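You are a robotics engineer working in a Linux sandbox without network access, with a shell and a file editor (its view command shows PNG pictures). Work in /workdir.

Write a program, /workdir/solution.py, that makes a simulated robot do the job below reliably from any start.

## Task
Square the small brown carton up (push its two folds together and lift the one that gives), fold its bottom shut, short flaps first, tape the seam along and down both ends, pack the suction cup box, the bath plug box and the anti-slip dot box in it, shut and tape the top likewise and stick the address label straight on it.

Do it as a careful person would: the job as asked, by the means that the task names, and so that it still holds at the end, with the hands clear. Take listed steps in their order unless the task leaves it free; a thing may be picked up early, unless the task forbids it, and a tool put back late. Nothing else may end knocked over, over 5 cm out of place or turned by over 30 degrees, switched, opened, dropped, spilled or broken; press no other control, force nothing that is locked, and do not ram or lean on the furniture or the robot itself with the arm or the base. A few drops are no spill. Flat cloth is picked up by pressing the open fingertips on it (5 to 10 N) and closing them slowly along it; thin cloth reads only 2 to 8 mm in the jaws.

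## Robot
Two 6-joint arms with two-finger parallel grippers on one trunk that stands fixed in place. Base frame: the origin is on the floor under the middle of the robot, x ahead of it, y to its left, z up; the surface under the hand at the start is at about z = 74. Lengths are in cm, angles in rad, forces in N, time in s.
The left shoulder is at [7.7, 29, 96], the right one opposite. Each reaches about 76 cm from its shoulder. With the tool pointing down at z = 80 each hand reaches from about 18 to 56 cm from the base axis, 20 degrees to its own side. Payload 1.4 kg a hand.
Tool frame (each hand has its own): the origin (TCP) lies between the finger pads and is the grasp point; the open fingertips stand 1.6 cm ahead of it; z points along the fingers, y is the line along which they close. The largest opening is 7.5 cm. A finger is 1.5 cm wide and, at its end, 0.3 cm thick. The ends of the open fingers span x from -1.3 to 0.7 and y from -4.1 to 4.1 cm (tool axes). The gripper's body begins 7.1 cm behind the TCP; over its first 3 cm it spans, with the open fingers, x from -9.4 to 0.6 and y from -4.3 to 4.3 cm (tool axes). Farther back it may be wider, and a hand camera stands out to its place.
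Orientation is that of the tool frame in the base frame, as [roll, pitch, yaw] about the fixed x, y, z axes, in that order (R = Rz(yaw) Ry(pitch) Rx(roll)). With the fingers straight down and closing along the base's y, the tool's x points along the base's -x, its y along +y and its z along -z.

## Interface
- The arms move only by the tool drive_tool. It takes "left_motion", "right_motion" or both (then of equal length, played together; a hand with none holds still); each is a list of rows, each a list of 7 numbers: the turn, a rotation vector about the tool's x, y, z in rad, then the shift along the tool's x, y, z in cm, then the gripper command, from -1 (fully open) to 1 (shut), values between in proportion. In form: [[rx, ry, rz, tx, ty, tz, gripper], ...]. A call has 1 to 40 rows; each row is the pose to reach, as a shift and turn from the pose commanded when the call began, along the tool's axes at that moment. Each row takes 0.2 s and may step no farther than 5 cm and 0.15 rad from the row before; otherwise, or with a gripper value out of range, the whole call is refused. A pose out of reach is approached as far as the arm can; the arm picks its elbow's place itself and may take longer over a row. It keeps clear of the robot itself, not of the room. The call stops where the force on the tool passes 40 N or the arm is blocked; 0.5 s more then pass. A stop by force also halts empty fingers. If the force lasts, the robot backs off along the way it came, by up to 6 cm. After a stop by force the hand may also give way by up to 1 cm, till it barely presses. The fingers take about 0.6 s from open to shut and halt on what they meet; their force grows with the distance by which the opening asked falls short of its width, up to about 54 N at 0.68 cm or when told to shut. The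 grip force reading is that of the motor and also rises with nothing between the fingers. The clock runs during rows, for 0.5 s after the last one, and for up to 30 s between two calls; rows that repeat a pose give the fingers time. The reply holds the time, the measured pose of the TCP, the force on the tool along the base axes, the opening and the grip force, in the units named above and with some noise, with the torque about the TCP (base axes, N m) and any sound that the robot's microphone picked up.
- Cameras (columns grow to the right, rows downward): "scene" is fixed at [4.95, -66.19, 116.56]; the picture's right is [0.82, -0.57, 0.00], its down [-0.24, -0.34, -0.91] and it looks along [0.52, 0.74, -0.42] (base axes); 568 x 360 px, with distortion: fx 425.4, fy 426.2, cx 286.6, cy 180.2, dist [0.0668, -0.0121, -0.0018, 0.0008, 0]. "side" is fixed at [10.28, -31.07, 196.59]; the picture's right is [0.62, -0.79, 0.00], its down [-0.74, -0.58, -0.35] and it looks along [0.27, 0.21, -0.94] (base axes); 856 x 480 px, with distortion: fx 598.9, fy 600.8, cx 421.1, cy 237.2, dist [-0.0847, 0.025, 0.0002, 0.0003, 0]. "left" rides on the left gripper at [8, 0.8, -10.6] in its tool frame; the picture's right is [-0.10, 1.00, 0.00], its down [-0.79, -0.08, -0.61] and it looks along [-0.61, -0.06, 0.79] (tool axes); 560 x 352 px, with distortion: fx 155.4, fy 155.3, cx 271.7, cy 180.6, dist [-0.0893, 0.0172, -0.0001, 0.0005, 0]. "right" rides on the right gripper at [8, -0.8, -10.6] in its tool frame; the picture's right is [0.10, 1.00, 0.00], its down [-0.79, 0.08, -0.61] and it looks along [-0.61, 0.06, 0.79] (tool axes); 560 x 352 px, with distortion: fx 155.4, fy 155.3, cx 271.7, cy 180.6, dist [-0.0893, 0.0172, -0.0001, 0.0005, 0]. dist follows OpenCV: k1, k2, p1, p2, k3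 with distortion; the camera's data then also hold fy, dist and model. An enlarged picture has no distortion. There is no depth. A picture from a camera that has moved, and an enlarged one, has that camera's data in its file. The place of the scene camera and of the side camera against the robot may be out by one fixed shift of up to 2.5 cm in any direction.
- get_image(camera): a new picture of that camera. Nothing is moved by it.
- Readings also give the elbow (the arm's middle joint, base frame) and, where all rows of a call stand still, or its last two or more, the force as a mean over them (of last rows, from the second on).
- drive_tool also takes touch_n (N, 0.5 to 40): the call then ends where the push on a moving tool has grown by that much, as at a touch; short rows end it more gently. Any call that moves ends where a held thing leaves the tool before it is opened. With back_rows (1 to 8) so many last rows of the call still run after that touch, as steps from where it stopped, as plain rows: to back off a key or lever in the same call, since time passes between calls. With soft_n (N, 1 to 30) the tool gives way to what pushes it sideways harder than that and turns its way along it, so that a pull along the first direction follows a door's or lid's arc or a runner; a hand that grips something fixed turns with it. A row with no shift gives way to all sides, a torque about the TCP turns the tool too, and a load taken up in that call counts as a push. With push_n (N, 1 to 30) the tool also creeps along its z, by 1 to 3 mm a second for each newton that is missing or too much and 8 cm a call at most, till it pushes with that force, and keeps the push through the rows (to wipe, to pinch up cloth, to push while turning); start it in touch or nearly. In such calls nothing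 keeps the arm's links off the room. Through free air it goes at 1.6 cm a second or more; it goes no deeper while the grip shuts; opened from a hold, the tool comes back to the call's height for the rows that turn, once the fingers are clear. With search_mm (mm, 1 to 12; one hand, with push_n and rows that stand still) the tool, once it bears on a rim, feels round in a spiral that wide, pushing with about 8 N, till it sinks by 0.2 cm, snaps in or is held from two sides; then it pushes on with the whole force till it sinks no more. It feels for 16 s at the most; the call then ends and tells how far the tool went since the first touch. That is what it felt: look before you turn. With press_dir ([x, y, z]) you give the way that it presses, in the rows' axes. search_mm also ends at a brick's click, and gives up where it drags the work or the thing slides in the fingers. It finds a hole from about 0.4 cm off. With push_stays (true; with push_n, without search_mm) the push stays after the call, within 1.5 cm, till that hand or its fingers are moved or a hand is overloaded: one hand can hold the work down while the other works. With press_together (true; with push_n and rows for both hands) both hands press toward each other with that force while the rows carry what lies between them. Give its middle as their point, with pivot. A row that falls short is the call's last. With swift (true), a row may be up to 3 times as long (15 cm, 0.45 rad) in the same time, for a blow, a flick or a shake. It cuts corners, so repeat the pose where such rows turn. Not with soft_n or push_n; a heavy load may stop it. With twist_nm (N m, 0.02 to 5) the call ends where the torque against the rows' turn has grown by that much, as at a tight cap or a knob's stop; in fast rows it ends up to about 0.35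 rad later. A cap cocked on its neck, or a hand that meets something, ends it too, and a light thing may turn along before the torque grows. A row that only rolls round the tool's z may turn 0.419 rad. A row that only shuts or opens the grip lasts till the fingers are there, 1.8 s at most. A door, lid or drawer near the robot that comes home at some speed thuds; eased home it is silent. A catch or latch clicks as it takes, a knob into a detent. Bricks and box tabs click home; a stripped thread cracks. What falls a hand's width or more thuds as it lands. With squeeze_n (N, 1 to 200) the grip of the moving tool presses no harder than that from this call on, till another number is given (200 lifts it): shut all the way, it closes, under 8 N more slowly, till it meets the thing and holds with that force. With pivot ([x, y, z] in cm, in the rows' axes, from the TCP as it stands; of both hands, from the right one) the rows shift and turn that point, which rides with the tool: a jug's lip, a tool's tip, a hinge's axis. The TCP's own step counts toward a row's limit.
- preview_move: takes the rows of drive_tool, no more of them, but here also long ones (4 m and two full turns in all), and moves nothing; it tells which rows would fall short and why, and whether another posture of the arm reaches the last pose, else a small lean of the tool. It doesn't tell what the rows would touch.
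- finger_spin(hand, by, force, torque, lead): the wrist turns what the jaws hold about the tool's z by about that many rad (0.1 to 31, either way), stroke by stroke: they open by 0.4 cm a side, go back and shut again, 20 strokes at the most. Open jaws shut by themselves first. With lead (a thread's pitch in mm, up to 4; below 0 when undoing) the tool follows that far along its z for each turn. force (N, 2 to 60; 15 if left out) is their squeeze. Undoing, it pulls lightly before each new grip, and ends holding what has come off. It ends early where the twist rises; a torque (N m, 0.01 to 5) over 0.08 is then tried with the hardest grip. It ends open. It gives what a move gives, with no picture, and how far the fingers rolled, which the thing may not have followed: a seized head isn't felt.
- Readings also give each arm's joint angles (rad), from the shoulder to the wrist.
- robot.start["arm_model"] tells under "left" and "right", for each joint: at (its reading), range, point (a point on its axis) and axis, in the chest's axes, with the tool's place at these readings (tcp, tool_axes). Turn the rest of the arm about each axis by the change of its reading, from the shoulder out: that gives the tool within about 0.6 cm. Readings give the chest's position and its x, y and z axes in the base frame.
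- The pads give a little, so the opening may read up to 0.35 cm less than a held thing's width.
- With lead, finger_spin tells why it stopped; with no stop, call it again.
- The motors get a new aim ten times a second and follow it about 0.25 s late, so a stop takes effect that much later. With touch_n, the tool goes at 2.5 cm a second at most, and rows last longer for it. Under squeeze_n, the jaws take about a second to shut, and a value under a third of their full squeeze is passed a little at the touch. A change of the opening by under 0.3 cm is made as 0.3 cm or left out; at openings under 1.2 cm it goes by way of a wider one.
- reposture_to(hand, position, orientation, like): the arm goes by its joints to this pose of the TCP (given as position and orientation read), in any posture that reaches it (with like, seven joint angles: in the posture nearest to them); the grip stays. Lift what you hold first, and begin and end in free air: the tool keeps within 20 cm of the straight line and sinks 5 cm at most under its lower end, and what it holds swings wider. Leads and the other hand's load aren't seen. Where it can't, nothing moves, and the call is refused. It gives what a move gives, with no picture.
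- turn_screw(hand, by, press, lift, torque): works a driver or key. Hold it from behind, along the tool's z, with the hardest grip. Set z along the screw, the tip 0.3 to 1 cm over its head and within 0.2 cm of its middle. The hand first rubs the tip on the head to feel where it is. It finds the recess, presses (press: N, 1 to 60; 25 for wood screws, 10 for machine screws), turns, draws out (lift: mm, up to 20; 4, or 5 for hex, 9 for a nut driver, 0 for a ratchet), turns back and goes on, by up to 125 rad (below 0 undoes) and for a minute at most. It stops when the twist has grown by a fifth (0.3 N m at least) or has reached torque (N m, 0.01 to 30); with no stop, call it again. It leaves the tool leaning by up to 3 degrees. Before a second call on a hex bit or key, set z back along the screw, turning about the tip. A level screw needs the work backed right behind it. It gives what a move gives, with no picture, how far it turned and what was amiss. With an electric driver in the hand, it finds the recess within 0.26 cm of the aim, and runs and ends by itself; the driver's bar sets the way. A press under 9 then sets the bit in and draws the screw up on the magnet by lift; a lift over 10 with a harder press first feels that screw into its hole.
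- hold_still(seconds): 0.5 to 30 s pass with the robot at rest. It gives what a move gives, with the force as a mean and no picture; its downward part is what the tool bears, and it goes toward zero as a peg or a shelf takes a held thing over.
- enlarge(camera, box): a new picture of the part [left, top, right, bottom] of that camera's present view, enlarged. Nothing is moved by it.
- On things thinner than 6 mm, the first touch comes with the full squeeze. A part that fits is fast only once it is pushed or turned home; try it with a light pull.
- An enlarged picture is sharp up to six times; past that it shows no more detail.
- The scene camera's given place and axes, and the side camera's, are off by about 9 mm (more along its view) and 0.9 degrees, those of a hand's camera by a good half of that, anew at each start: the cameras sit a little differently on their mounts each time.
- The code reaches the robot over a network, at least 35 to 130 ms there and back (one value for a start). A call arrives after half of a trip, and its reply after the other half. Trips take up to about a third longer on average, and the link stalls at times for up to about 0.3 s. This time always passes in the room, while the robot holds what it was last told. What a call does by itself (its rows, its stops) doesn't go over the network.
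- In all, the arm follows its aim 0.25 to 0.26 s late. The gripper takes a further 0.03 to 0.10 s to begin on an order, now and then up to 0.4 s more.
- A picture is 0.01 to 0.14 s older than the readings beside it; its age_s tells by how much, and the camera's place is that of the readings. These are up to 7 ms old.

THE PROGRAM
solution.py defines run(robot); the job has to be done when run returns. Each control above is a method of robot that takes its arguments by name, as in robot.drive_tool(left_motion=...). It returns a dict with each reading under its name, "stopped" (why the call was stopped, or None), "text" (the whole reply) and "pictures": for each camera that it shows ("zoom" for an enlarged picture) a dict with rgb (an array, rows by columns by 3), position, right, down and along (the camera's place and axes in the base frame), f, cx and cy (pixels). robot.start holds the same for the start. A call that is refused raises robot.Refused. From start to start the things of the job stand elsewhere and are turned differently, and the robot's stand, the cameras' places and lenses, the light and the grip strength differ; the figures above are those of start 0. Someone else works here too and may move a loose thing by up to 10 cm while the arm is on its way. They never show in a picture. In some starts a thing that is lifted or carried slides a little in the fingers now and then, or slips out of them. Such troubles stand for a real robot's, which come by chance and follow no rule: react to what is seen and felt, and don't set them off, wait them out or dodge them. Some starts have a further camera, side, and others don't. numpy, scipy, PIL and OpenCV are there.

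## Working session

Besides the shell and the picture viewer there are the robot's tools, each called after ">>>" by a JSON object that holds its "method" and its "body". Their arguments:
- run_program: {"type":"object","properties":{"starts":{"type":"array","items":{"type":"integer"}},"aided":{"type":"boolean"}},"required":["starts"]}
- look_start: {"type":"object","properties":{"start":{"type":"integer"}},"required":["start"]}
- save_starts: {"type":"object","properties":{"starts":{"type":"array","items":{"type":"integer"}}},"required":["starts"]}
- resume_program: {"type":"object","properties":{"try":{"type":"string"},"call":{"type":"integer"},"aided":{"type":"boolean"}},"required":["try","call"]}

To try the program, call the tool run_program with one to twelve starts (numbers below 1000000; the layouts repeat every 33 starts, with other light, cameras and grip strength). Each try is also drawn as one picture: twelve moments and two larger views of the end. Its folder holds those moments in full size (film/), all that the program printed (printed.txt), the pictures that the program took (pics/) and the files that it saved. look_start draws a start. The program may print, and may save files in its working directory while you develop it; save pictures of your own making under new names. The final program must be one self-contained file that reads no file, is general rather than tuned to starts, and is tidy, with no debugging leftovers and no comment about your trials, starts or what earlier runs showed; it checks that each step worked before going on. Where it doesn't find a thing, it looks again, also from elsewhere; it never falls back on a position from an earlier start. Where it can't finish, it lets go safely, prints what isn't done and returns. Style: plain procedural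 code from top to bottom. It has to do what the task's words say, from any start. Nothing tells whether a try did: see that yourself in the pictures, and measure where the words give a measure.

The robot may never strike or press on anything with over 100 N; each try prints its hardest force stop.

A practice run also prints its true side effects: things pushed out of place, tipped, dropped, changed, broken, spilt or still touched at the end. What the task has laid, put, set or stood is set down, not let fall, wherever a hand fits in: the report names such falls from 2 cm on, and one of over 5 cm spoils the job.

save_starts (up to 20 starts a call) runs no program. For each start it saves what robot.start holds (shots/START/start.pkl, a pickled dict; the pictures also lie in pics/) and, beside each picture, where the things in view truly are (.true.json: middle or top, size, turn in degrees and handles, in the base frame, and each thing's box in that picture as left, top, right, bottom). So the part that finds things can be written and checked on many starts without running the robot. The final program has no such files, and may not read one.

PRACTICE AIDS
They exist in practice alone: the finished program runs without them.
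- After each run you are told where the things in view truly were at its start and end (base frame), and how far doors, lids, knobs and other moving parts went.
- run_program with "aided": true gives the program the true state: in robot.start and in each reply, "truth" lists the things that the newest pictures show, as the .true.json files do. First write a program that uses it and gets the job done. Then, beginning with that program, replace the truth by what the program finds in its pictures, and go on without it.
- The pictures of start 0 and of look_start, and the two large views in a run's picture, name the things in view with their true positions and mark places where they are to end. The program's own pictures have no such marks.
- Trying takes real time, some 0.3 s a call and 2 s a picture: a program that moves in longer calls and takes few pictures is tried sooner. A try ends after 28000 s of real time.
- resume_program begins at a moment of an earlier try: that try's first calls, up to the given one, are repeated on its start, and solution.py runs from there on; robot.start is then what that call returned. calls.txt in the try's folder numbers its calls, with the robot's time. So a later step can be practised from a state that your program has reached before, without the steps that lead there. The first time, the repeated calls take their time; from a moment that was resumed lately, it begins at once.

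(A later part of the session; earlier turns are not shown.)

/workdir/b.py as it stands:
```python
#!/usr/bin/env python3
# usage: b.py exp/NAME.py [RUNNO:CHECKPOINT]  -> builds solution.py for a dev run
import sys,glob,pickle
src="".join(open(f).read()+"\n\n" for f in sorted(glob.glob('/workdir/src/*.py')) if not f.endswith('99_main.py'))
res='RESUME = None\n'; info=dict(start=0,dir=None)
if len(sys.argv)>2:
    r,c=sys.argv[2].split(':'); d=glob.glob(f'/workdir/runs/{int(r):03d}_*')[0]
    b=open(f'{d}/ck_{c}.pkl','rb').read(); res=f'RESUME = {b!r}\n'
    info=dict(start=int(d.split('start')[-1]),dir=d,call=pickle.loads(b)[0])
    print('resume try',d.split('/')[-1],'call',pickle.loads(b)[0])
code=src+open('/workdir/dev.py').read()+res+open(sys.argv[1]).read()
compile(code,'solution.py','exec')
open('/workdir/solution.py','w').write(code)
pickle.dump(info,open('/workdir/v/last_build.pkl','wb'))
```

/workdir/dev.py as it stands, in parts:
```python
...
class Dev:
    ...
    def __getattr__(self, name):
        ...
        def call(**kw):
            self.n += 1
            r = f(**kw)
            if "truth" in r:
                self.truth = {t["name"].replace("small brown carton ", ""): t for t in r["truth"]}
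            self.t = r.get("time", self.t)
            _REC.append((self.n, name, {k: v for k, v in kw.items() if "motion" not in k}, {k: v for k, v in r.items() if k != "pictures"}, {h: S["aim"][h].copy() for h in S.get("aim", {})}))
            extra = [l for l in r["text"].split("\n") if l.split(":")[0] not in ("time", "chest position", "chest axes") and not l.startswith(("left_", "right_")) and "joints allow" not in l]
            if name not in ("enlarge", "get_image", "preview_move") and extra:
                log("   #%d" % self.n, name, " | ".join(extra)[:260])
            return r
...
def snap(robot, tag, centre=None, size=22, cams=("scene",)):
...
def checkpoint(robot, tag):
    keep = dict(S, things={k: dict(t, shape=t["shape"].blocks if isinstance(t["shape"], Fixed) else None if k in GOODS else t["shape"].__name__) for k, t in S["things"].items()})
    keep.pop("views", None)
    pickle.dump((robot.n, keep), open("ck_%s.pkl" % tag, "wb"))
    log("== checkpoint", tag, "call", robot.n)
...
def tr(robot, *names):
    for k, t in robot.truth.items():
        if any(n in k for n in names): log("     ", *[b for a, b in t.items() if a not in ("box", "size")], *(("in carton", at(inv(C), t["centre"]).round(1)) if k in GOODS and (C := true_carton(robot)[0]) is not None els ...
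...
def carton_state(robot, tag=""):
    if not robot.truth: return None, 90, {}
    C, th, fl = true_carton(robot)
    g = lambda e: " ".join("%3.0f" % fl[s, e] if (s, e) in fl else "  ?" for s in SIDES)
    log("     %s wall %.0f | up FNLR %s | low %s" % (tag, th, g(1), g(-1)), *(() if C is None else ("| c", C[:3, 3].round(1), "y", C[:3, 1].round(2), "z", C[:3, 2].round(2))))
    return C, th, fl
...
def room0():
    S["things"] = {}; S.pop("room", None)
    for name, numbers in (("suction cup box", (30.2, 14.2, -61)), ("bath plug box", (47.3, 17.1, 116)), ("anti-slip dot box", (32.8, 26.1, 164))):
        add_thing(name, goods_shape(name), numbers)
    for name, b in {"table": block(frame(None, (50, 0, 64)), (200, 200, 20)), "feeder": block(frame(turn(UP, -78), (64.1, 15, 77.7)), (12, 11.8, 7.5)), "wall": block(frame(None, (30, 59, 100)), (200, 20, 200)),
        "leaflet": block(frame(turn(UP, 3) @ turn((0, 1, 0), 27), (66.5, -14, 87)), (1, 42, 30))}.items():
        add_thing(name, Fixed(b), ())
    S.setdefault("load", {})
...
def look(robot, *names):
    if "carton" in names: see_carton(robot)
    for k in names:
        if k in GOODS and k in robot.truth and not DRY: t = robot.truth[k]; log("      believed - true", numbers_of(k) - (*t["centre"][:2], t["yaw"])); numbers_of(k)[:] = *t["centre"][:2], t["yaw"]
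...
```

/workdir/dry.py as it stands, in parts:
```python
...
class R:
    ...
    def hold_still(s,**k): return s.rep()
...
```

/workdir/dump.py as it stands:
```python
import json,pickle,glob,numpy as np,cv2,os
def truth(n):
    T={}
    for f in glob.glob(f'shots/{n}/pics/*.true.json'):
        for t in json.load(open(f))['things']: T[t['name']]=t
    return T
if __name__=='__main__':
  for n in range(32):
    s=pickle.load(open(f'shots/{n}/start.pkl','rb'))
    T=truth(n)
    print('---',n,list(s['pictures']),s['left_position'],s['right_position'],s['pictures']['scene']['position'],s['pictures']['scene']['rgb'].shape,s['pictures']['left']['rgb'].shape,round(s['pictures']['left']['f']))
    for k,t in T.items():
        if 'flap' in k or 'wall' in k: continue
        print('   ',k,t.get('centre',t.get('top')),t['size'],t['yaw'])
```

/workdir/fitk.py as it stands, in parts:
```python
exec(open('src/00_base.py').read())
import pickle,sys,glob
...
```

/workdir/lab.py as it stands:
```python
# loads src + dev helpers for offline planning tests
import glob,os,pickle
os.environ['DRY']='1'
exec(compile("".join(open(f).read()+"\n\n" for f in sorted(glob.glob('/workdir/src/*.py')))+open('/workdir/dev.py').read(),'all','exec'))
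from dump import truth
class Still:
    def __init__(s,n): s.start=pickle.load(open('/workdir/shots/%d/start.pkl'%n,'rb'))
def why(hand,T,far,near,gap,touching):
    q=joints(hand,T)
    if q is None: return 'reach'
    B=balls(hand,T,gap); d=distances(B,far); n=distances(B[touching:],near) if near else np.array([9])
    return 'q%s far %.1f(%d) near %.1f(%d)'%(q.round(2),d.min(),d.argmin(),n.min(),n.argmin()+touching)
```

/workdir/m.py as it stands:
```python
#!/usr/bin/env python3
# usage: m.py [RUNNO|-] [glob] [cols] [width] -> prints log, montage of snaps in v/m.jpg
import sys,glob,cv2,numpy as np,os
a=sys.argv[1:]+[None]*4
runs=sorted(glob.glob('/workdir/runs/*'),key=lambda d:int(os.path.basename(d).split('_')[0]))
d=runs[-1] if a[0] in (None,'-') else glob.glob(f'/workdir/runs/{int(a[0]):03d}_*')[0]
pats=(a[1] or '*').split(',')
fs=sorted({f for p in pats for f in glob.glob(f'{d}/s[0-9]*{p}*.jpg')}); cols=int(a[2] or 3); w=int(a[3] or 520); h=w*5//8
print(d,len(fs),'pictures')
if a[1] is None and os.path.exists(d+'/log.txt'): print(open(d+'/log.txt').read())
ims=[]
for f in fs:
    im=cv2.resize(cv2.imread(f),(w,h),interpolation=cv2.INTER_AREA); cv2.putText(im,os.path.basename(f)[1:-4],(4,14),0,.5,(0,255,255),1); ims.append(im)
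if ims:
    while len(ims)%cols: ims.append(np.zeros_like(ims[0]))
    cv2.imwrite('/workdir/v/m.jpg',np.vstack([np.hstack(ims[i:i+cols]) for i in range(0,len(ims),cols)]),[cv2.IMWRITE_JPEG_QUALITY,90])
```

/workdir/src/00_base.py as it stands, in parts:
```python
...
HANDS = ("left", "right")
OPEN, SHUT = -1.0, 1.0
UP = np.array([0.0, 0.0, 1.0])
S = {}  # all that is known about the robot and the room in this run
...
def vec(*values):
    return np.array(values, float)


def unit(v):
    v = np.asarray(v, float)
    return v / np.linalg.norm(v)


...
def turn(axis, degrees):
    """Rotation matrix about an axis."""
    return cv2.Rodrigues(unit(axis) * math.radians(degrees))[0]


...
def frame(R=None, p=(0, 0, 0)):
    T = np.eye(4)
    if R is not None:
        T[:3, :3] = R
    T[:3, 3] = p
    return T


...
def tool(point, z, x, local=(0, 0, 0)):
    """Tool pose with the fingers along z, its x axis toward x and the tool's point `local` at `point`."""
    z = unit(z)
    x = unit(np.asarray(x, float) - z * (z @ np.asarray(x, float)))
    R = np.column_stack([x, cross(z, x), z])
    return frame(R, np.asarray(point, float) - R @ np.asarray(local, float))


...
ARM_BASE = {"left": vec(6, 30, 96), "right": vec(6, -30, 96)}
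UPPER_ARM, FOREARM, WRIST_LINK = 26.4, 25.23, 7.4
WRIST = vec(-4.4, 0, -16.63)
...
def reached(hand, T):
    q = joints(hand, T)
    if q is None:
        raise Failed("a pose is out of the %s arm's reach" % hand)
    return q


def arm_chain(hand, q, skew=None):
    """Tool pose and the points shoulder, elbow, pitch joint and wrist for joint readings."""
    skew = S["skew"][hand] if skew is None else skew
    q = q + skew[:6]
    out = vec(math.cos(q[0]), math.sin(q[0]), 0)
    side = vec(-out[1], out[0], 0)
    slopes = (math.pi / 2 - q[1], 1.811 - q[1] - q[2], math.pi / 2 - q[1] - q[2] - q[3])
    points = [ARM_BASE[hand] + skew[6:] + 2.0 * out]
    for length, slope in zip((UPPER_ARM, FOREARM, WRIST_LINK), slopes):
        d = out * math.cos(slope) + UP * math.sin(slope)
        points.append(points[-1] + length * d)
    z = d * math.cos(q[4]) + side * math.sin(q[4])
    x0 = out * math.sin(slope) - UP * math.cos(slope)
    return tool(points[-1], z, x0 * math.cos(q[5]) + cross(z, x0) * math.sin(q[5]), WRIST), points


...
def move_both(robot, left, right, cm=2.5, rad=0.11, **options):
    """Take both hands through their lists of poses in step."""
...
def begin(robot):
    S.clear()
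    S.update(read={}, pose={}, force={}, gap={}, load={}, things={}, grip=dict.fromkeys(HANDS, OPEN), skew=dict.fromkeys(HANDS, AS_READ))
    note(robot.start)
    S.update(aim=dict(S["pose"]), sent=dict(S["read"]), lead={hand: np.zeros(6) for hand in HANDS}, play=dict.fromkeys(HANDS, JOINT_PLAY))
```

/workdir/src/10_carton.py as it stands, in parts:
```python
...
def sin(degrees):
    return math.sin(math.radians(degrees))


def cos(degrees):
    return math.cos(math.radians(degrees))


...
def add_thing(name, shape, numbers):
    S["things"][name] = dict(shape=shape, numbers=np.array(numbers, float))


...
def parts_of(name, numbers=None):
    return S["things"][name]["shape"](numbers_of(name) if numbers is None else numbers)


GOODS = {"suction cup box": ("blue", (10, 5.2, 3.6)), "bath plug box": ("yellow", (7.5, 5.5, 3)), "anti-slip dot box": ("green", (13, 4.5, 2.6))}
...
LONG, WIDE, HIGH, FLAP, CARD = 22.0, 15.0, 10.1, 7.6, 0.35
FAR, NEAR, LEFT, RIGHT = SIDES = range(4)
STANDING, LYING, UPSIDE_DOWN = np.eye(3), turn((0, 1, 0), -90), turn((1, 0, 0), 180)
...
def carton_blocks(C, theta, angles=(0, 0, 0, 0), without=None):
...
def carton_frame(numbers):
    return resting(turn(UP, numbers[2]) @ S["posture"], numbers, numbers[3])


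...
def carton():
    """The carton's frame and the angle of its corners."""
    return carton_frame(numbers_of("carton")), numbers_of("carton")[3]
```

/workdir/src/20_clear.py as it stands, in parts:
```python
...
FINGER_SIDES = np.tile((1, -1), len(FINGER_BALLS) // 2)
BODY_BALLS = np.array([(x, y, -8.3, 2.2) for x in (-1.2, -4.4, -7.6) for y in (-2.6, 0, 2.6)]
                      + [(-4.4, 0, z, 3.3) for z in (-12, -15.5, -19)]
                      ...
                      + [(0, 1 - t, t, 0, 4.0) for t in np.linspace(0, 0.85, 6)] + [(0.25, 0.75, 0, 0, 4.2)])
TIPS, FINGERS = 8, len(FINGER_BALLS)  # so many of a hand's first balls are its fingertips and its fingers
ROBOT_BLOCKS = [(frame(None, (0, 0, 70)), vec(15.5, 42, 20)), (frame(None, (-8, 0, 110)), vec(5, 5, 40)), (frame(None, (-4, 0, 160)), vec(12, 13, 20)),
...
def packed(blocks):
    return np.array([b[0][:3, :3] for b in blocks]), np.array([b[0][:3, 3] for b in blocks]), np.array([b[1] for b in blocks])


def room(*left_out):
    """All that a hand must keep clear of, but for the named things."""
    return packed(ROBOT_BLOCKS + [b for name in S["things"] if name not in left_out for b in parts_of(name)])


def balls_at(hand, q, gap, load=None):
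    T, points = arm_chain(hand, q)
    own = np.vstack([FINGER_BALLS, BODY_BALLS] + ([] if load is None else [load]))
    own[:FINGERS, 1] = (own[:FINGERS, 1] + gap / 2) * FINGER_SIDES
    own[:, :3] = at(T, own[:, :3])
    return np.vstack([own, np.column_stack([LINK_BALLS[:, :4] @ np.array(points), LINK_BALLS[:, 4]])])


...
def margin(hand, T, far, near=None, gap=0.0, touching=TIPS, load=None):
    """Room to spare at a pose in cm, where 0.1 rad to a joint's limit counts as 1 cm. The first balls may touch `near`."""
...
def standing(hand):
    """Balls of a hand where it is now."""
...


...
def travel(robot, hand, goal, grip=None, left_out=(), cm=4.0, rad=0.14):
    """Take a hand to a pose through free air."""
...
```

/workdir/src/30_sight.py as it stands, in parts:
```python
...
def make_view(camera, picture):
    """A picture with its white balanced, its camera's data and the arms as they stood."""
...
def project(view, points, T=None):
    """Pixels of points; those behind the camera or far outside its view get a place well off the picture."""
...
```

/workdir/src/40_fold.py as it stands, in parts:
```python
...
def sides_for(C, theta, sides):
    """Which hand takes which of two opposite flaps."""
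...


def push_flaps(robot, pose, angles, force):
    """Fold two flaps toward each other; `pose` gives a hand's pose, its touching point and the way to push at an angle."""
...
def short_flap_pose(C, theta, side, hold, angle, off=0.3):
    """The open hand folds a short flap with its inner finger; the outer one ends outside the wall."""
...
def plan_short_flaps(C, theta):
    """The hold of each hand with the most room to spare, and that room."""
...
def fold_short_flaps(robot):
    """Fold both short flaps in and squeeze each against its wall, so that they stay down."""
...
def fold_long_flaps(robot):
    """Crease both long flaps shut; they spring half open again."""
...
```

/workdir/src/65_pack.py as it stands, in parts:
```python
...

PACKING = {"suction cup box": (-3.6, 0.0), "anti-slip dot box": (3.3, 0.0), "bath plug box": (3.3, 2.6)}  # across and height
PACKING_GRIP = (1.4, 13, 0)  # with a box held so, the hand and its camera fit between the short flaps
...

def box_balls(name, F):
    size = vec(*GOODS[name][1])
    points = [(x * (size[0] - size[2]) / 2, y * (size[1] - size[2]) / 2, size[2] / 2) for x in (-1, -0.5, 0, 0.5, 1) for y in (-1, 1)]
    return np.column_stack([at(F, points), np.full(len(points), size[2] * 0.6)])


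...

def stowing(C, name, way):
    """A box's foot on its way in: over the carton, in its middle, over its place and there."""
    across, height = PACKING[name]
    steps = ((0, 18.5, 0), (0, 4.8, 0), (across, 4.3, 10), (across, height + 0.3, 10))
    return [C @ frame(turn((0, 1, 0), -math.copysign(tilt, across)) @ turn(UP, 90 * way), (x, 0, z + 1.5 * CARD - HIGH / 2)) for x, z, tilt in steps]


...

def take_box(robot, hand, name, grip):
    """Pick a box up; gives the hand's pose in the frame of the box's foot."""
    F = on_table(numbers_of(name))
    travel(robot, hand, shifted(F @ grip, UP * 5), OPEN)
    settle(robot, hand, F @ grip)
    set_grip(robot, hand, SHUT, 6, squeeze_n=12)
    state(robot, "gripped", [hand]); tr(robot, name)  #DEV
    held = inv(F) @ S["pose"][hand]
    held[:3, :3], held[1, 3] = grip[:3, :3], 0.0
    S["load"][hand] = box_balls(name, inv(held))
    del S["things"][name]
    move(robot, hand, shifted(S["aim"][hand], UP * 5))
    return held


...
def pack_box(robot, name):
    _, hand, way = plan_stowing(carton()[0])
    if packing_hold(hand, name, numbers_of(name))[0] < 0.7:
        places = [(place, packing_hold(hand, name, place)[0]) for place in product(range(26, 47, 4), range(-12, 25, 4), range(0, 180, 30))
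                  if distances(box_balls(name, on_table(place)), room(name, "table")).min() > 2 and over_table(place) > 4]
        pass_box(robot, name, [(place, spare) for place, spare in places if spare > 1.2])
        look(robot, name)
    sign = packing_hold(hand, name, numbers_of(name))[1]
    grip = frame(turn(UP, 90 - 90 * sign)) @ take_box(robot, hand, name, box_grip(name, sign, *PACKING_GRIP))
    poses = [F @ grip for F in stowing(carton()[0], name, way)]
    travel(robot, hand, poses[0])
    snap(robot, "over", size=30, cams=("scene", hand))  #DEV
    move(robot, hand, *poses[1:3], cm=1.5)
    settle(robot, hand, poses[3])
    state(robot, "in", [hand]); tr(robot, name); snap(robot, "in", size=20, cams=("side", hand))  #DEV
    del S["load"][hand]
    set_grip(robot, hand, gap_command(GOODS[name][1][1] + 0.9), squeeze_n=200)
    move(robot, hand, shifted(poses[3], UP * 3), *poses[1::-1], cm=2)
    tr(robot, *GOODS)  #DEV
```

```bash
cd /workdir && ./m.py | cut -c1-170; ./m.py - in_,packed 4 420
```

```text
/workdir/runs/054_start0 14 pictures
! pass suction cup box 3.37 (30, 16, 0)
#157 t332 gripped L p[30.1 14.2 76.7] e[-0.2  0.1 -0. ] a0.7 F[-1  1  0] g5.1
      suction cup box [30.2, 14.2, 75.8] -61.00 0 [74.0, 77.6] in carton [10.  25.9 -3.4]
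      believed - true [-0.1  0.   0. ]
#167 t355 gripped R p[31.3 15.8 76.4] e[-0.2 -0.2 -0.3] a0.7 F[ 1 -2  0] g5.1
      suction cup box [30.1, 15.6, 75.8] -1.00 0 [74.0, 77.6] in carton [10.9 27.  -3.4]
   #173 drive_tool the right forearm leant on something, up to 8 N
   #174 drive_tool the right forearm leant on something, up to 10 N
   #175 drive_tool the right forearm leant on something, up to 11 N
#175 t367 in R p[ 42.3 -12.3  79. ] e[3.4 3.1 2.6] a10.6 F[1 2 2] g5.1
      suction cup box [41.6, -11.0, 78.9] -46.00 3 [77.0, 80.9] in carton [ 0.2 -0.1 -0.7]
   #178 drive_tool the right forearm leant on something, up to 12 N
   #179 drive_tool the right forearm leant on something, up to 12 N
      suction cup box [40.0, -12.2, 76.5] -50.00 0 [74.7, 78.3] in carton [-1.5  0.2 -2.7]
      bath plug box [47.3, 17.1, 75.5] 116.00 0 [74.0, 77.0] in carton [24.2 16.  -3.7]
      anti-slip dot box [32.8, 26.1, 75.3] 164.00 0 [74.0, 76.6] in carton [20.2 32.6 -3.9]
      wall 92 | up FNLR  -1   1  -0   0 | low  90  90  90  90 | c [ 41.3 -11.3  79.2] y [-0.7   0.71  0.  ] z [0. 0. 1.]
      believed - true [-0.   0.   0.   0.   0.7  0.   0.   0. ]
! pass anti-slip dot box 4.00 (30, 12, 150)
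#182 t379 gripped L p[32.4 26.2 75.9] e[-0.4  0.1 -0.4] a1.0 F[0 0 2] g4.4
      anti-slip dot box [32.8, 26.1, 75.3] 164.00 0 [74.0, 76.6] in carton [20.2 32.6 -3.9]
      believed - true [-0.1 -0.1  0. ]
#192 t401 gripped R p[28.8 12.7 76. ] e[-0.1 -0.1 -0.3] a0.6 F[ 0 -1  0] g4.4
      anti-slip dot box [30.0, 11.9, 75.3] 150.00 0 [74.0, 76.6] in carton [ 8.2 24.4 -3.9]
   #198 drive_tool the right forearm leant on something, up to 16 N | stops so far: 1 | stopped in row 3 (right hand): the arm was blocked (forearm on something outside);
   #199 drive_tool the right forearm leant on something, up to 9 N | stops so far: 1
   #200 drive_tool the right forearm leant on something, up to 8 N | stops so far: 1
#200 t418 in R p[45.2 -9.4 77.6] e[1.9 1.7 1.7] a5.9 F[0 1 1] g4.4
      anti-slip dot box [44.4, -8.1, 77.4] -45.00 16 [75.4, 79.5] in carton [ 3.7  0.1 -1.8]
   #203 drive_tool the right forearm leant on something, up to 6 N | stops so far: 1
   #204 drive_tool the right forearm leant on something, up to 4 N | stops so far: 1
      suction cup box [39.0, -14.3, 76.5] -42.00 0 [74.7, 78.3] in carton [-4.4 -1.  -2.7]
      bath plug box [47.3, 17.1, 75.5] 116.00 0 [74.0, 77.0] in carton [22.6 17.  -3.7]
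      anti-slip dot box [43.3, -8.6, 76.0] -50.00 0 [74.7, 77.3] in carton [ 2.6  0.4 -3.2]
      wall 92 | up FNLR   1   1  -0   0 | low  90  90   ?  90 | c [ 41.6 -10.7  79.2] y [-0.66  0.75 -0.  ] z [-0.  0.  1.]
      believed - true [-0.4 -0.6  3.   0.  -1.8  0.1  0.   0. ]
! pass bath plug box 4.00 (30, 12, 150)
   #205 drive_tool stops so far: 1
   #206 drive_tool stops so far: 1
   #207 drive_tool stops so far: 1
   #208 drive_tool stops so far: 1
   #209 drive_tool stops so far: 1
#209 t432 gripped L p[47.3 17.  75.6] e[-0.1  0.2 -0.5] a1.2 F[-1  0  1] g5.4
      bath plug box [47.3, 17.1, 75.5] 116.00 0 [74.0, 77.0] in carton [22.6 17.  -3.7]
   #210 drive_tool stops so far: 1
   #211 drive_tool stops so far: 1
   #212 drive_tool stops so far: 1
   #213 drive_tool stops so far: 1
   #214 drive_tool stops so far: 1
   #215 drive_tool stops so far: 1
   #216 drive_tool stops so far: 1
   #217 drive_tool stops so far: 1
      believed - true [-0.4  0.3  0. ]
   #218 drive_tool stops so far: 1
   #219 drive_tool stops so far: 1
   #220 drive_tool stops so far: 1
   #221 drive_tool stops so far: 1
#221 t458 gripped R p[29.2 12.5 76.4] e[-0.1 -0.   0.1] a0.5 F[-1 -1 -1] g5.4
      bath plug box [30.4, 11.7, 75.5] 150.00 0 [74.0, 77.0] in carton [ 6.4 24.5 -3.7]
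   #222 drive_tool stops so far: 1
   #223 drive_tool stops so far: 1
   #226 drive_tool stops so far: 1
   #227 drive_tool stops so far: 1
   #228 drive_tool stops so far: 1
   #229 drive_tool stops so far: 1
#229 t473 in R p[44.7 -9.8 79.9] e[-0.4 -0.2 -0.5] a1.7 F[ 1  0 -1] g5.4
      bath plug box [43.7, -8.5, 79.3] -49.00 8 [77.5, 81.2] in carton [3.  0.5 0.1]
   #232 drive_tool stops so far: 1
   #233 drive_tool stops so far: 1
      suction cup box [39.2, -14.0, 76.5] -45.00 0 [74.7, 78.3] in carton [-4.3 -1.  -2.7]
      bath plug box [43.9, -8.2, 78.8] -49.00 0 [77.3, 80.3] in carton [ 3.   0.5 -0.4]
      anti-slip dot box [43.6, -8.5, 76.0] -52.00 0 [74.7, 77.3] in carton [ 2.5  0.5 -3.2]
      wall 92 | up FNLR   0   1   0   0 | low  90  90  90  90 | c [ 41.9 -10.5  79.2] y [-0.63  0.77 -0.  ] z [0. 0. 1.]
      believed - true [-0.3 -0.2  2.3  0.   0.2  0.  -0.4  0. ]
== checkpoint packed call 235
real time 266 s, calls 235, sim 477 s

/workdir/runs/054_start0 8 pictures
```

View /workdir/v/m.jpg

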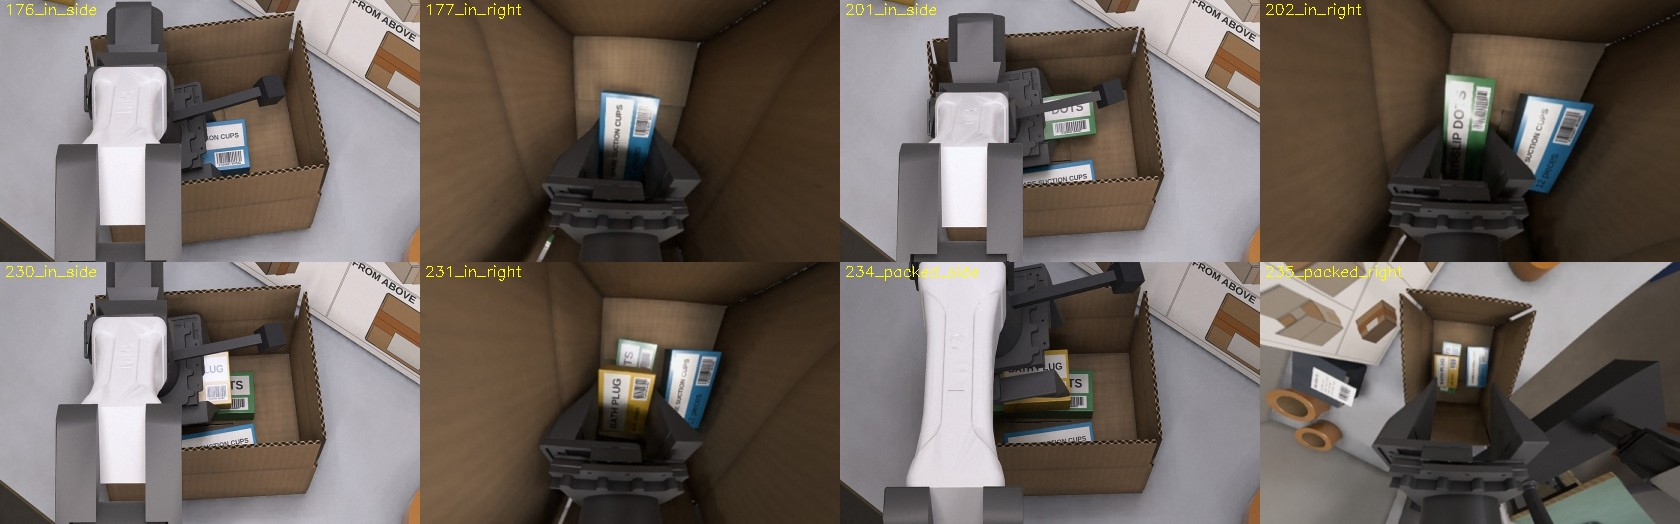

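```bash
cd /workdir && sed -i 's/and "joints allow" not in l\]/and "joints allow" not in l and "stops so far" not in l]/' dev.py && ls runs/054_start0/ runs/054_start0/film runs/054_start0/pics | head -50 | tr '\n' ' '; ./m.py - over_scene 3 560
```

```text
runs/054_start0/: calls.txt ck_packed.pkl film film.png log.txt pics printed.txt rec.pkl s170_over_scene.jpg s171_over_right.jpg s176_in_side.jpg s177_in_right.jpg s195_over_scene.jpg s196_over_right.jpg s201_in_side.jpg s202_in_right.jpg s224_over_scene.jpg s225_over_right.jpg s230_in_side.jpg s231_in_right.jpg s234_packed_side.jpg s235_packed_right.jpg solution.py  runs/054_start0/film: 00_272s.png 01_287s.png 02_302s.png 03_319s.png 04_337s.png 05_355s.png 06_376s.png 07_396s.png 08_417s.png 09_439s.png 10_467s.png 11_478s.png  runs/054_start0/pics: 190_zoom.json 190_zoom.png 209_zoom.json 209_zoom.png 210_right.json 210_right.png 215_zoom.json 215_zoom.png 216_right.json 216_right.png /workdir/runs/054_start0 3 pictures
```

View /workdir/v/m.jpg

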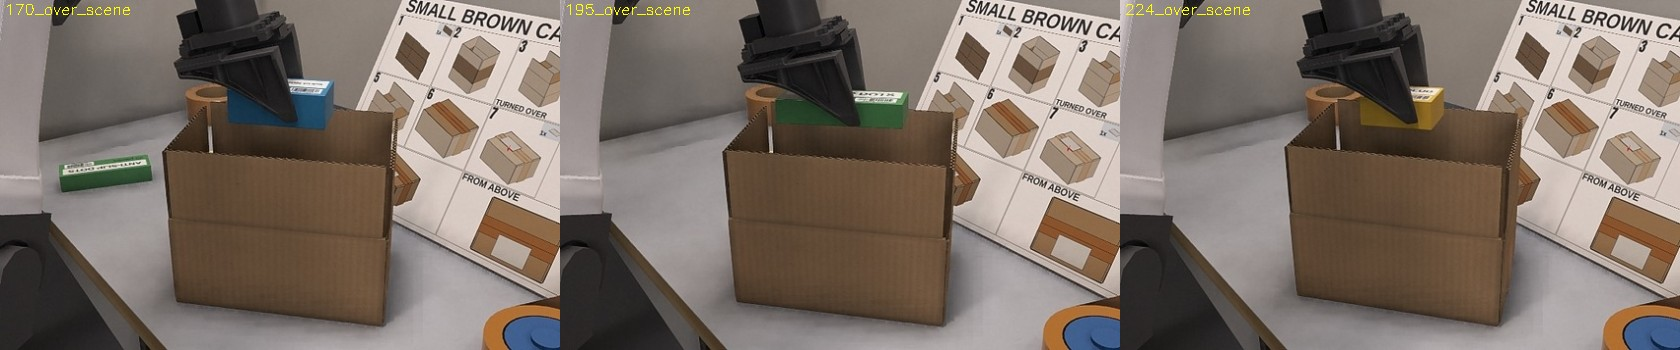

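```bash
cd /workdir && cat > k22.py <<'EOF'
from lab import *
c=[]
for n in range(32):
    r=Still(n); begin(r)
    for cam in ('scene',):
        v=make_view(cam,r.start['pictures'][cam])
        for h in HANDS:
            q=reached(h,S['pose'][h]); T,P=arm_chain(h,q); w=P[-1]; uv=project(v,w); d=np.linalg.norm(w-v['T'][:3,3]); s=v['focus'][0]/d
            H,W=v['rgb'].shape[:2]; side=abs(unit(w-v['T'][:3,3])@vec(-math.sin(q[0]),math.cos(q[0]),0))
            if 13*s<uv[0]<W-13*s and 11*s<uv[1]<H-10*s: c.append((s*side**2,n,h,cam,s))
ims=[]
for _,n,h,cam,s in sorted(c)[::-1][:3]:
    r=Still(n); begin(r); v=make_view(cam,r.start['pictures'][cam]); k=14/s
    q=reached(h,S['pose'][h]); T,P=arm_chain(h,q); o=project(v,P[-1])-vec(280,230)/k
    im=cv2.warpAffine(r.start['pictures'][cam]['rgb'][:,:,::-1],np.array([[k,0,-o[0]*k],[0,k,-o[1]*k]]),(560,520),flags=cv2.INTER_CUBIC); im=(255*(im/255)**.55).astype(np.uint8)
    for b in standing(h):
        p=(project(v,b[:3])-o)*k; cv2.circle(im,tuple(int(x) for x in p),int(b[3]*k*v['focus'][0]/((b[:3]-v['T'][:3,3])@v['T'][:3,2])),(0,255,255),1)
    ims.append(im); print(n,h,s)
cv2.imwrite('v/m.jpg',np.hstack(ims))
EOF
python3 k22.py
```

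```text
23 right 4.650877694565966
7 left 3.91929661993181
6 left 3.674598759136856
```

View /workdir/v/m.jpg

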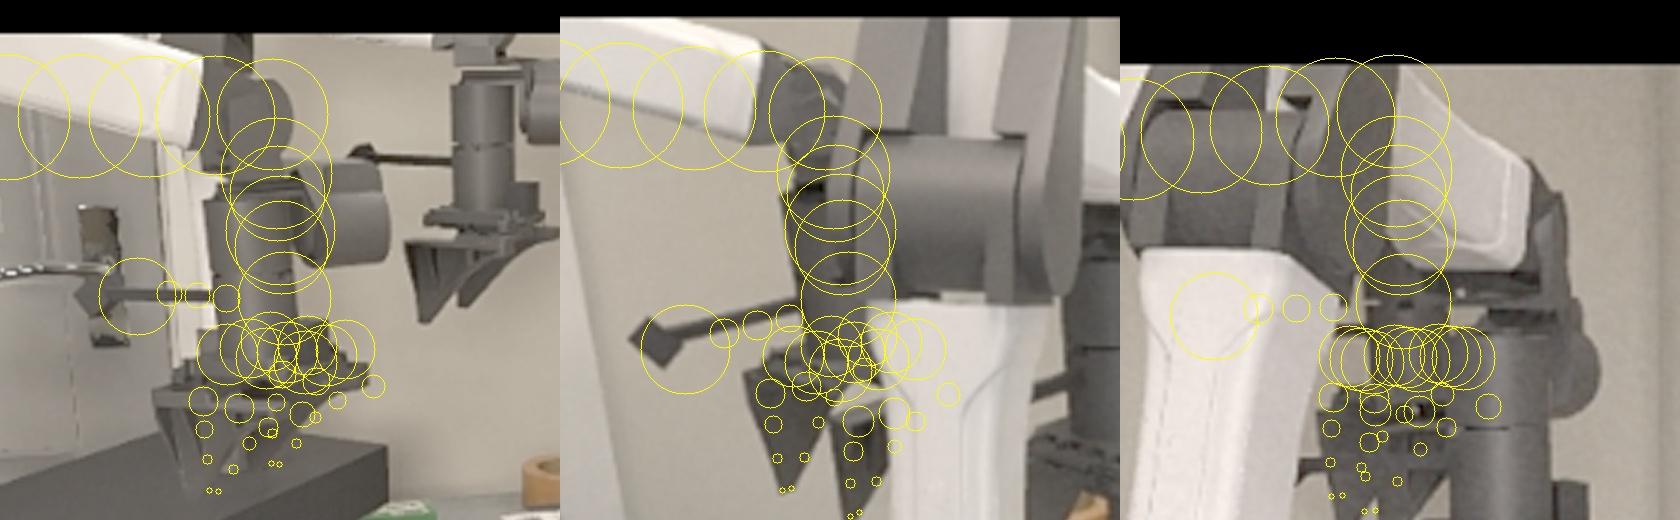

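```bash
cd /workdir && python3 - <<'EOF'
s=open('src/00_base.py').read()
s=s.replace("WRIST), points\n","WRIST), points + [points[-1] - TILT_MOTOR * x0]\n").replace("UPPER_ARM, FOREARM, WRIST_LINK = 26.4, 25.23, 7.4","UPPER_ARM, FOREARM, WRIST_LINK, TILT_MOTOR = 26.4, 25.23, 7.4, 9.5")
s=s.replace("Tool pose and the points shoulder, elbow, pitch joint and wrist for joint readings.","Tool pose and the points shoulder, elbow, pitch joint, wrist and end of the tilt motor for joint readings.")
open('src/00_base.py','w').write(s)
s=open('src/20_clear.py').read()
a=s.index("BODY_BALLS"); b=s.index("TIPS, FINGERS")
s=s[:a]+'''BODY_BALLS = np.array([(x, y, -8.5, 2.0) for x in (-1.3, -4.4, -7.5) for y in (-2.4, 0, 2.4)]
                      + [(-4.4, 0, z, 3.1) for z in (-11.5, -14, -16.5, -19)]
                      + [(0.5, 0, -11.7, 1.0), (3, 0, -11.7, 1.0), (5.5, 0, -11.7, 1.0), (8.4, 0, -11.4, 2.3)])
LINK_BALLS = np.array([(0, 0, 0.5, 0.5, 0, 3.6), (0, 0, 0.4, 0.2, 0.4, 3.0)]  # shares of the arm's five points, and radius
                      + [(0, 0, 0, 0.6, 0.4, 3.1), (0, 0, 0, 0.3, 0.7, 3.1), (0, 0, -0.2, 0.33, 0.87, 1.6)]
                      + [(0, 1 - t, t, 0, 0, 4.0) for t in np.linspace(0, 1, 7)] + [(0.25, 0.75, 0, 0, 0, 4.2)])
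'''+s[b:]
open('src/20_clear.py','w').write(s)
EOF
cat > k20.py <<'EOF'
from lab import *
begin(Still(0)); room0(); S["posture"],S["lower flaps"]=STANDING,90
for yaw in (15,25,35,45):
  add_thing("carton",carton_shape,(41,-11,yaw,90,0,0,0,0)); C=carton()[0]; far=room("carton",*GOODS); near=packed(parts_of("carton"))
  for name,z in (("suction cup box",0.4),("anti-slip dot box",0.4),("bath plug box",3.0)):
    h=GOODS[name][1][2]; w=GOODS[name][1][1]; out=''
    for across in (-3.3,3.3):
      for way in (1,-1):
        o=[]
        for lean,along,tilt in product((-5,0,5,10,15),(-1.5,-.75,0,.75,1.5),(-10,-5,0,5,10,15,20)):
            F=C@frame(turn((0,1,0),-tilt)@turn(UP,90*way),(across,0,z+w/2*sin(abs(tilt))+1.5*CARD-HIGH/2))
            T=F@tool((along,0,h-0.2),(sin(lean),0,-cos(lean)),(1,0,0))
            o.append((round(margin('right',T,far,near,w,FINGERS),1),-abs(tilt),lean,along,tilt))
        m=max(o); out+=' | %+.0f w%+d: %4.1f l%2d a%4.1f t%3d'%(across,way,m[0],*m[2:])
    print(yaw,name[:4],out)
EOF
python3 k20.py
```

```text
Traceback (most recent call last):
  File "/workdir/k20.py", line 13, in <module>
    o.append((round(margin('right',T,far,near,w,FINGERS),1),-abs(tilt),lean,along,tilt))
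                    ~~~~~~^^^^^^^^^^^^^^^^^^^^^^^^^^^^^^
  File "all", line 487, in margin
  File "all", line 467, in balls
  File "all", line 462, in balls_at
ValueError: matmul: Input operand 1 has a mismatch in its core dimension 0, with gufunc signature (n?,k),(k,m?)->(n?,m?) (size 5 is different from 4)
```

```bash
cd /workdir && sed -i 's/LINK_BALLS\[:, :4\] @ np.array(points), LINK_BALLS\[:, 4\]/LINK_BALLS[:, :5] @ np.array(points), LINK_BALLS[:, 5]/' src/20_clear.py && python3 k20.py
```

```text
15 suct  | -3 w+1:  0.2 l-5 a-1.5 t -5 | -3 w-1:  0.7 l-5 a-1.5 t -5 | +3 w+1:  1.1 l15 a 1.5 t 20 | +3 w-1:  0.9 l10 a 1.5 t 15
15 anti  | -3 w+1: -0.2 l15 a 1.5 t  0 | -3 w-1:  0.1 l 5 a 0.8 t -5 | +3 w+1:  0.9 l15 a 1.5 t 20 | +3 w-1:  0.9 l10 a 1.5 t 20
15 bath  | -3 w+1:  0.8 l-5 a-1.5 t -5 | -3 w-1:  0.8 l 0 a-0.8 t -5 | +3 w+1:  1.4 l10 a 1.5 t 10 | +3 w-1:  1.4 l10 a 1.5 t 10
25 suct  | -3 w+1:  0.2 l-5 a-1.5 t -5 | -3 w-1:  0.4 l-5 a-1.5 t -5 | +3 w+1:  1.1 l15 a 1.5 t 20 | +3 w-1:  1.0 l15 a 1.5 t 20
25 anti  | -3 w+1: -0.2 l15 a 1.5 t  0 | -3 w-1: -0.2 l10 a 1.5 t  0 | +3 w+1:  0.9 l10 a 1.5 t 20 | +3 w-1:  0.9 l10 a 1.5 t 20
25 bath  | -3 w+1:  0.8 l-5 a-1.5 t -5 | -3 w-1:  0.8 l-5 a-1.5 t -5 | +3 w+1:  1.4 l10 a 1.5 t 10 | +3 w-1:  1.4 l10 a 1.5 t 10
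35 suct  | -3 w+1:  0.4 l-5 a-1.5 t -5 | -3 w-1:  0.2 l-5 a-1.5 t -5 | +3 w+1:  0.9 l10 a 1.5 t 15 | +3 w-1:  1.1 l15 a 1.5 t 20
35 anti  | -3 w+1: -0.2 l10 a 1.5 t  0 | -3 w-1: -0.2 l15 a 1.5 t  0 | +3 w+1:  0.9 l10 a 1.5 t 20 | +3 w-1:  0.9 l10 a 1.5 t 20
35 bath  | -3 w+1:  0.8 l-5 a-1.5 t -5 | -3 w-1:  0.8 l-5 a-1.5 t -5 | +3 w+1:  1.4 l10 a 1.5 t 10 | +3 w-1:  1.4 l10 a 1.5 t 10
45 suct  | -3 w+1:  0.8 l-5 a-1.5 t -5 | -3 w-1:  0.2 l-5 a-1.5 t -5 | +3 w+1:  0.9 l10 a 1.5 t 15 | +3 w-1:  1.1 l15 a 1.5 t 20
45 anti  | -3 w+1:  0.2 l 5 a 0.8 t -5 | -3 w-1: -0.2 l15 a 1.5 t  0 | +3 w+1:  0.8 l-5 a-1.5 t 10 | +3 w-1:  0.9 l15 a 1.5 t 20
45 bath  | -3 w+1:  0.8 l-5 a-1.5 t -5 | -3 w-1:  0.8 l 0 a-0.8 t -5 | +3 w+1:  1.4 l10 a 1.5 t 10 | +3 w-1:  1.4 l10 a 1.5 t 10
```

```bash
cd /workdir && python3 - <<'EOF'
s=open('src/65_pack.py').read()
a=s.index("PACKING = "); b=s.index("def box_balls")
s=s[:a]+'''PACKING = {  # how far from the middle, away from the arm; how high; by how much the hand is tilted toward the arm
    "suction cup box": (-3.2, 0.0, -2), "anti-slip dot box": (3.6, 0.0, 18), "bath plug box": (3.6, 2.6, 10)}
PACKING_GRIP = (0.3, 4, 0)  # with a box held so, the hand and its camera fit between the short flaps


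def box_grip(name, sign, along, lean, tilt):
    """Tool pose across a box, in the frame of its foot."""
    height = GOODS[name][1][2] - 0.2 - abs(lean) / 90
    return frame(turn((1, 0, 0), tilt), (sign * along, 0, height)) @ tool((0, 0, 0), (sign * sin(lean), 0, -cos(lean)), (sign, 0, 0))


'''+s[b:]
a=s.index("def stowing"); b=s.index("def take_box")
s=s[:a]+'''def stowing(C, hand, name, way):
    """A box's foot on its way in: over the carton, in its middle, over its place and there."""
    (across, height, tilt), out = PACKING[name], np.sign(C[:3, 0] @ (C[:3, 3] - ARM_BASE[hand]))
    raised = GOODS[name][1][1] / 2 * sin(abs(tilt))
    steps = ((0, 18.5, 0), (0, 4.8, 0), (across, 4.2 + raised, tilt), (across, height + raised + 0.3, tilt))
    return [C @ frame(turn((0, -out, 0), tilt) @ turn(UP, 90 * way), (out * x, 0, z + 1.5 * CARD - HIGH / 2)) for x, z, tilt in steps]


def plan_stowing(C):
    """The room to spare for the hand that reaches best into the carton, that hand, and the end that its camera is to face."""
    far, near, options = room("carton", *GOODS), packed(carton_blocks(C, 90)), []
    for hand, way in product(HANDS, (1, -1)):
        poses = [F @ box_grip(name, 1, *PACKING_GRIP) for name in PACKING for F in stowing(C, hand, name, way)]
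        spare = min(margin(hand, T, far) for T in poses)
        options.append((min([spare] + [margin(hand, T, far, near, 5.0, FINGERS) + 1 for T in poses if spare > 0]), hand, way))
    return max(options)


'''+s[b:]
s=s.replace("stowing(carton()[0], name, way)","stowing(carton()[0], hand, name, way)")
open('src/65_pack.py','w').write(s)
EOF
cat > k20.py <<'EOF'
from lab import *
begin(Still(0)); room0(); S["posture"],S["lower flaps"]=STANDING,90
add_thing("carton",carton_shape,(41,-11,45,90,0,0,0,0))
for x,y in ((37,-2),(37,-7),(41,-7),(41,-12),(45,-12),(37,-17),(41,-17),(45,-17)):
    print(x,y,' '.join('%d:%.1f%s'%(yaw,*(lambda p:(p[0],p[1][0]))(plan_stowing(carton_frame(vec(x,y,yaw,90))))) for yaw in range(-30,80,10)))
EOF
python3 k20.py
cat > exp/k1.py <<'EOF'
def experiment(robot):
    S["dev_centre"] = vec(41, -11, 86)
    for name in PACKING:
        pack_box(robot, name); look(robot, "carton")
    snap(robot, "packed", size=20, cams=("right",))
    checkpoint(robot, "packed")
    fold_short_flaps(robot); look(robot, "carton"); checkpoint(robot, "short"); tr(robot, *GOODS)
    fold_long_flaps(robot); look(robot, "carton"); checkpoint(robot, "long")
EOF
./b.py exp/k1.py 53:upright && time ./dry.py
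```

```text
37 -2 -30:0.8l -20:1.2l -10:-2.7l 0:-3.0r 10:0.1r 20:1.3r 30:1.3r 40:1.0r 50:1.3r 60:1.3r 70:0.9r
37 -7 -30:-2.2r -20:-2.0r -10:0.2r 0:0.5r 10:1.3r 20:1.3r 30:1.3r 40:1.3r 50:1.3r 60:1.3r 70:0.6r
41 -7 -30:-4.2r -20:-3.6r -10:-3.1r 0:-2.1r 10:1.3r 20:1.3r 30:1.1r 40:1.2r 50:1.3r 60:1.2r 70:-2.8r
41 -12 -30:-2.3r -20:-2.0r -10:0.3r 0:1.1r 10:1.3r 20:1.3r 30:1.3r 40:1.3r 50:1.3r 60:0.4r 70:0.1r
45 -12 -30:-6.4r -20:-4.2r -10:-2.4r 0:1.3r 10:1.2r 20:0.8r 30:0.8r 40:1.2r 50:1.3r 60:-2.5r 70:-4.2r
37 -17 -30:0.4r -20:0.5r -10:0.5r 0:1.3r 10:1.3r 20:1.3r 30:1.3r 40:1.3r 50:1.3r 60:0.5r 70:0.6r
41 -17 -30:0.5r -20:0.5r -10:0.7r 0:1.3r 10:1.3r 20:1.3r 30:1.3r 40:1.3r 50:0.7r 60:0.5r 70:0.6r
45 -17 -30:-2.9r -20:-2.5r -10:0.8r 0:1.3r 10:1.3r 20:1.2r 30:1.3r 40:1.3r 50:0.2r 60:-2.6r 70:-3.0r
resume try 053_start0 call 153
! pass suction cup box 4.00 (30, 8, 60)
! pass anti-slip dot box 4.00 (30, 16, 150)
! pass bath plug box 3.95 (30, 16, 150)
! short 1.35 {'left': (-3.5, -1, 0, 0, 0), 'right': (-3.5, -1, 0, 10, 0)}
! long -0.02 {'left': (1, 30, -30), 'right': (-1, 40, 0)}
real time 2 s, calls 267, sim 172 s
real	0m2.609s
user	0m2.736s
sys	0m0.060s
```

```bash
cd /workdir && cat > exp/k1.py <<'EOF'
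def experiment(robot):
    S["dev_centre"] = vec(41, -11, 86)
    for name in PACKING:
        pack_box(robot, name); look(robot, "carton")
    snap(robot, "packed", size=20, cams=("right",))
    checkpoint(robot, "packed")
    C, theta = carton(); who = sides_for(C, theta, (LEFT, RIGHT)); worth, holds = plan_short_flaps(C, theta)
    def pose(hand, angle, off=0.3): return short_flap_pose(C, theta, who[hand], holds[hand], angle, off)
    for hand in HANDS[::-1]: travel(robot, hand, pose(hand, 0, 2.5)[0], OPEN)
    push_flaps(robot, pose, (15, 30, 45, 60, 75, 90, 110), 6.0)
    for wait in (0, 0.5, 30):
        if wait:
            push_flaps(robot, pose, (75, 110), 6.0); robot.hold_still(seconds=wait); carton_state(robot, "held")
        move_both(robot, *[[pose(hand, angle)[0] for angle in (90, 70, 40)] for hand in HANDS], cm=1.5); carton_state(robot, "REST")
    move_both(robot, *[[pose(hand, 0, 2.5)[0]] for hand in HANDS], cm=1.5)
    fold_short_flaps(robot); look(robot, "carton"); checkpoint(robot, "short"); tr(robot, *GOODS)
    fold_long_flaps(robot); look(robot, "carton"); checkpoint(robot, "long")
EOF
./b.py exp/k1.py 53:upright && ./dry.py | tail -1
```

```text
resume try 053_start0 call 153
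real time 2 s, calls 286, sim 191 s
```

>>> {"method": "resume_program", "body": {"try": "053_start0", "call": 153, "aided": true}}

```text
start 0: the program ran to its end; ended at 578 s after 124 calls; force stops 0; side effects: none; picture: runs/055_start0/film.png
truly, at the start (base frame, cm): suction cup box middle [30.2, 14.2, 75.8], turned -61.0 degrees; small brown carton inside top [39.8, -7.0, 81.8], turned -87.0 degrees; bath plug box middle [47.3, 17.1, 75.5], turned 116.0 degrees; anti-slip dot box middle [32.8, 26.1, 75.3], turned 164.0 degrees; address label middle [60.8, 14.3, 81.5], turned -78.0 degrees; small brown carton left bottom flap middle [35.6, -3.7, 74.8], turned to 0.0 degrees (shut 90.0, open 0.0); small brown carton front bottom flap middle [35.4, -7.3, 74.2], turned to 0.0 degrees (shut 90.0, open 0.0); small brown carton back bottom flap middle [36.1, -22.2, 75.1], turned to 0.0 degrees (shut 90.0, open 0.0); small brown carton left wall middle [44.1, -3.3, 74.8], turned to 2.0 degrees (shut 90.0, open 0.0); small brown carton right bottom flap middle [36.6, -25.7, 74.4], turned to -0.0 degrees (shut 90.0, open 0.0); small brown carton back wall middle [44.9, -21.8, 75.1], turned to 178.0 degrees (shut 90.0, open 0.0); small brown carton right wall middle [45.1, -25.3, 74.4], turned to 2.0 degrees (shut 90.0, open 0.0); small brown carton left top flap middle [52.6, -2.9, 74.8], turned to 0.0 degrees (shut 90.0, open 0.0); small brown carton front top flap middle [53.1, -6.4, 74.2], turned to 0.0 degrees (shut 90.0, open 0.0); small brown carton back top flap middle [53.8, -21.4, 75.1], turned to 0.0 degrees (shut 90.0, open 0.0); label feeder middle [64.1, 15.0, 77.7], turned -78.0 degrees
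truly, at the end (base frame, cm): small brown carton middle [45.5, -5.8, 79.2], turned -41.0 degrees; suction cup box middle [38.8, -14.4, 76.5], turned 145.0 degrees; bath plug box middle [42.9, -9.3, 78.8], turned -40.0 degrees; anti-slip dot box middle [43.4, -8.6, 76.0], turned -39.0 degrees; address label middle [60.8, 14.3, 81.5], turned -78.0 degrees; small brown carton front top flap middle [43.7, -7.9, 86.9], turned to 47.7 degrees (shut 90.0, open 0.0); small brown carton back top flap middle [37.8, -15.7, 86.9], turned to 48.1 degrees (shut 90.0, open 0.0); small brown carton back wall middle [36.0, -17.8, 79.2], turned to 92.5 degrees (shut 90.0, open 0.0); small brown carton left top flap middle [35.3, -6.8, 83.6], turned to 95.4 degrees (shut 90.0, open 0.0); small brown carton right top flap middle [46.3, -16.7, 83.6], turned to 94.4 degrees (shut 90.0, open 0.0); small brown carton back bottom flap middle [38.5, -14.9, 74.2], turned to 90.1 degrees (shut 90.0, open 0.0); small brown carton front bottom flap middle [43.0, -8.7, 74.2], turned to 90.1 degrees (shut 90.0, open 0.0); small brown carton left wall middle [32.3, -4.5, 79.2], turned to 87.5 degrees (shut 90.0, open 0.0); small brown carton right wall middle [49.2, -19.1, 79.2], turned to 87.5 degrees (shut 90.0, open 0.0); small brown carton left bottom flap middle [35.3, -6.9, 74.5], turned to 89.8 degrees (shut 90.0, open 0.0); small brown carton right bottom flap middle [46.2, -16.7, 74.5], turned to 89.8 degrees (shut 90.0, open 0.0)
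truly, parts that move: small brown carton left bottom flap turns from 90 (shut) to 0 (open) degrees: 0 at the start, 0 to 90.1 on the way, 89.8 at the end; small brown carton front bottom flap turns from 90 (shut) to 0 (open) degrees: 0 at the start, 0 to 90.3 on the way, 90.1 at the end; small brown carton back bottom flap turns from 90 (shut) to 0 (open) degrees: 0 at the start, 0 to 90.3 on the way, 90.1 at the end; small brown carton left wall turns from 90 (shut) to 0 (open) degrees: 2 at the start, 2 to 87.5 on the way, 87.5 at the end; small brown carton right bottom flap turns from 90 (shut) to 0 (open) degrees: -0 at the start, -0 to 90.3 on the way, 89.8 at the end; small brown carton back wall turns from 90 (shut) to 0 (open) degrees: 178 at the start, 92.5 to 178 on the way, 92.5 at the end; small brown carton right wall turns from 90 (shut) to 0 (open) degrees: 2 at the start, 2 to 87.5 on the way, 87.5 at the end; small brown carton left top flap turns from 90 (shut) to 0 (open) degrees: 0 at the start, 0 to 168.5 on the way, 95.4 at the end
```

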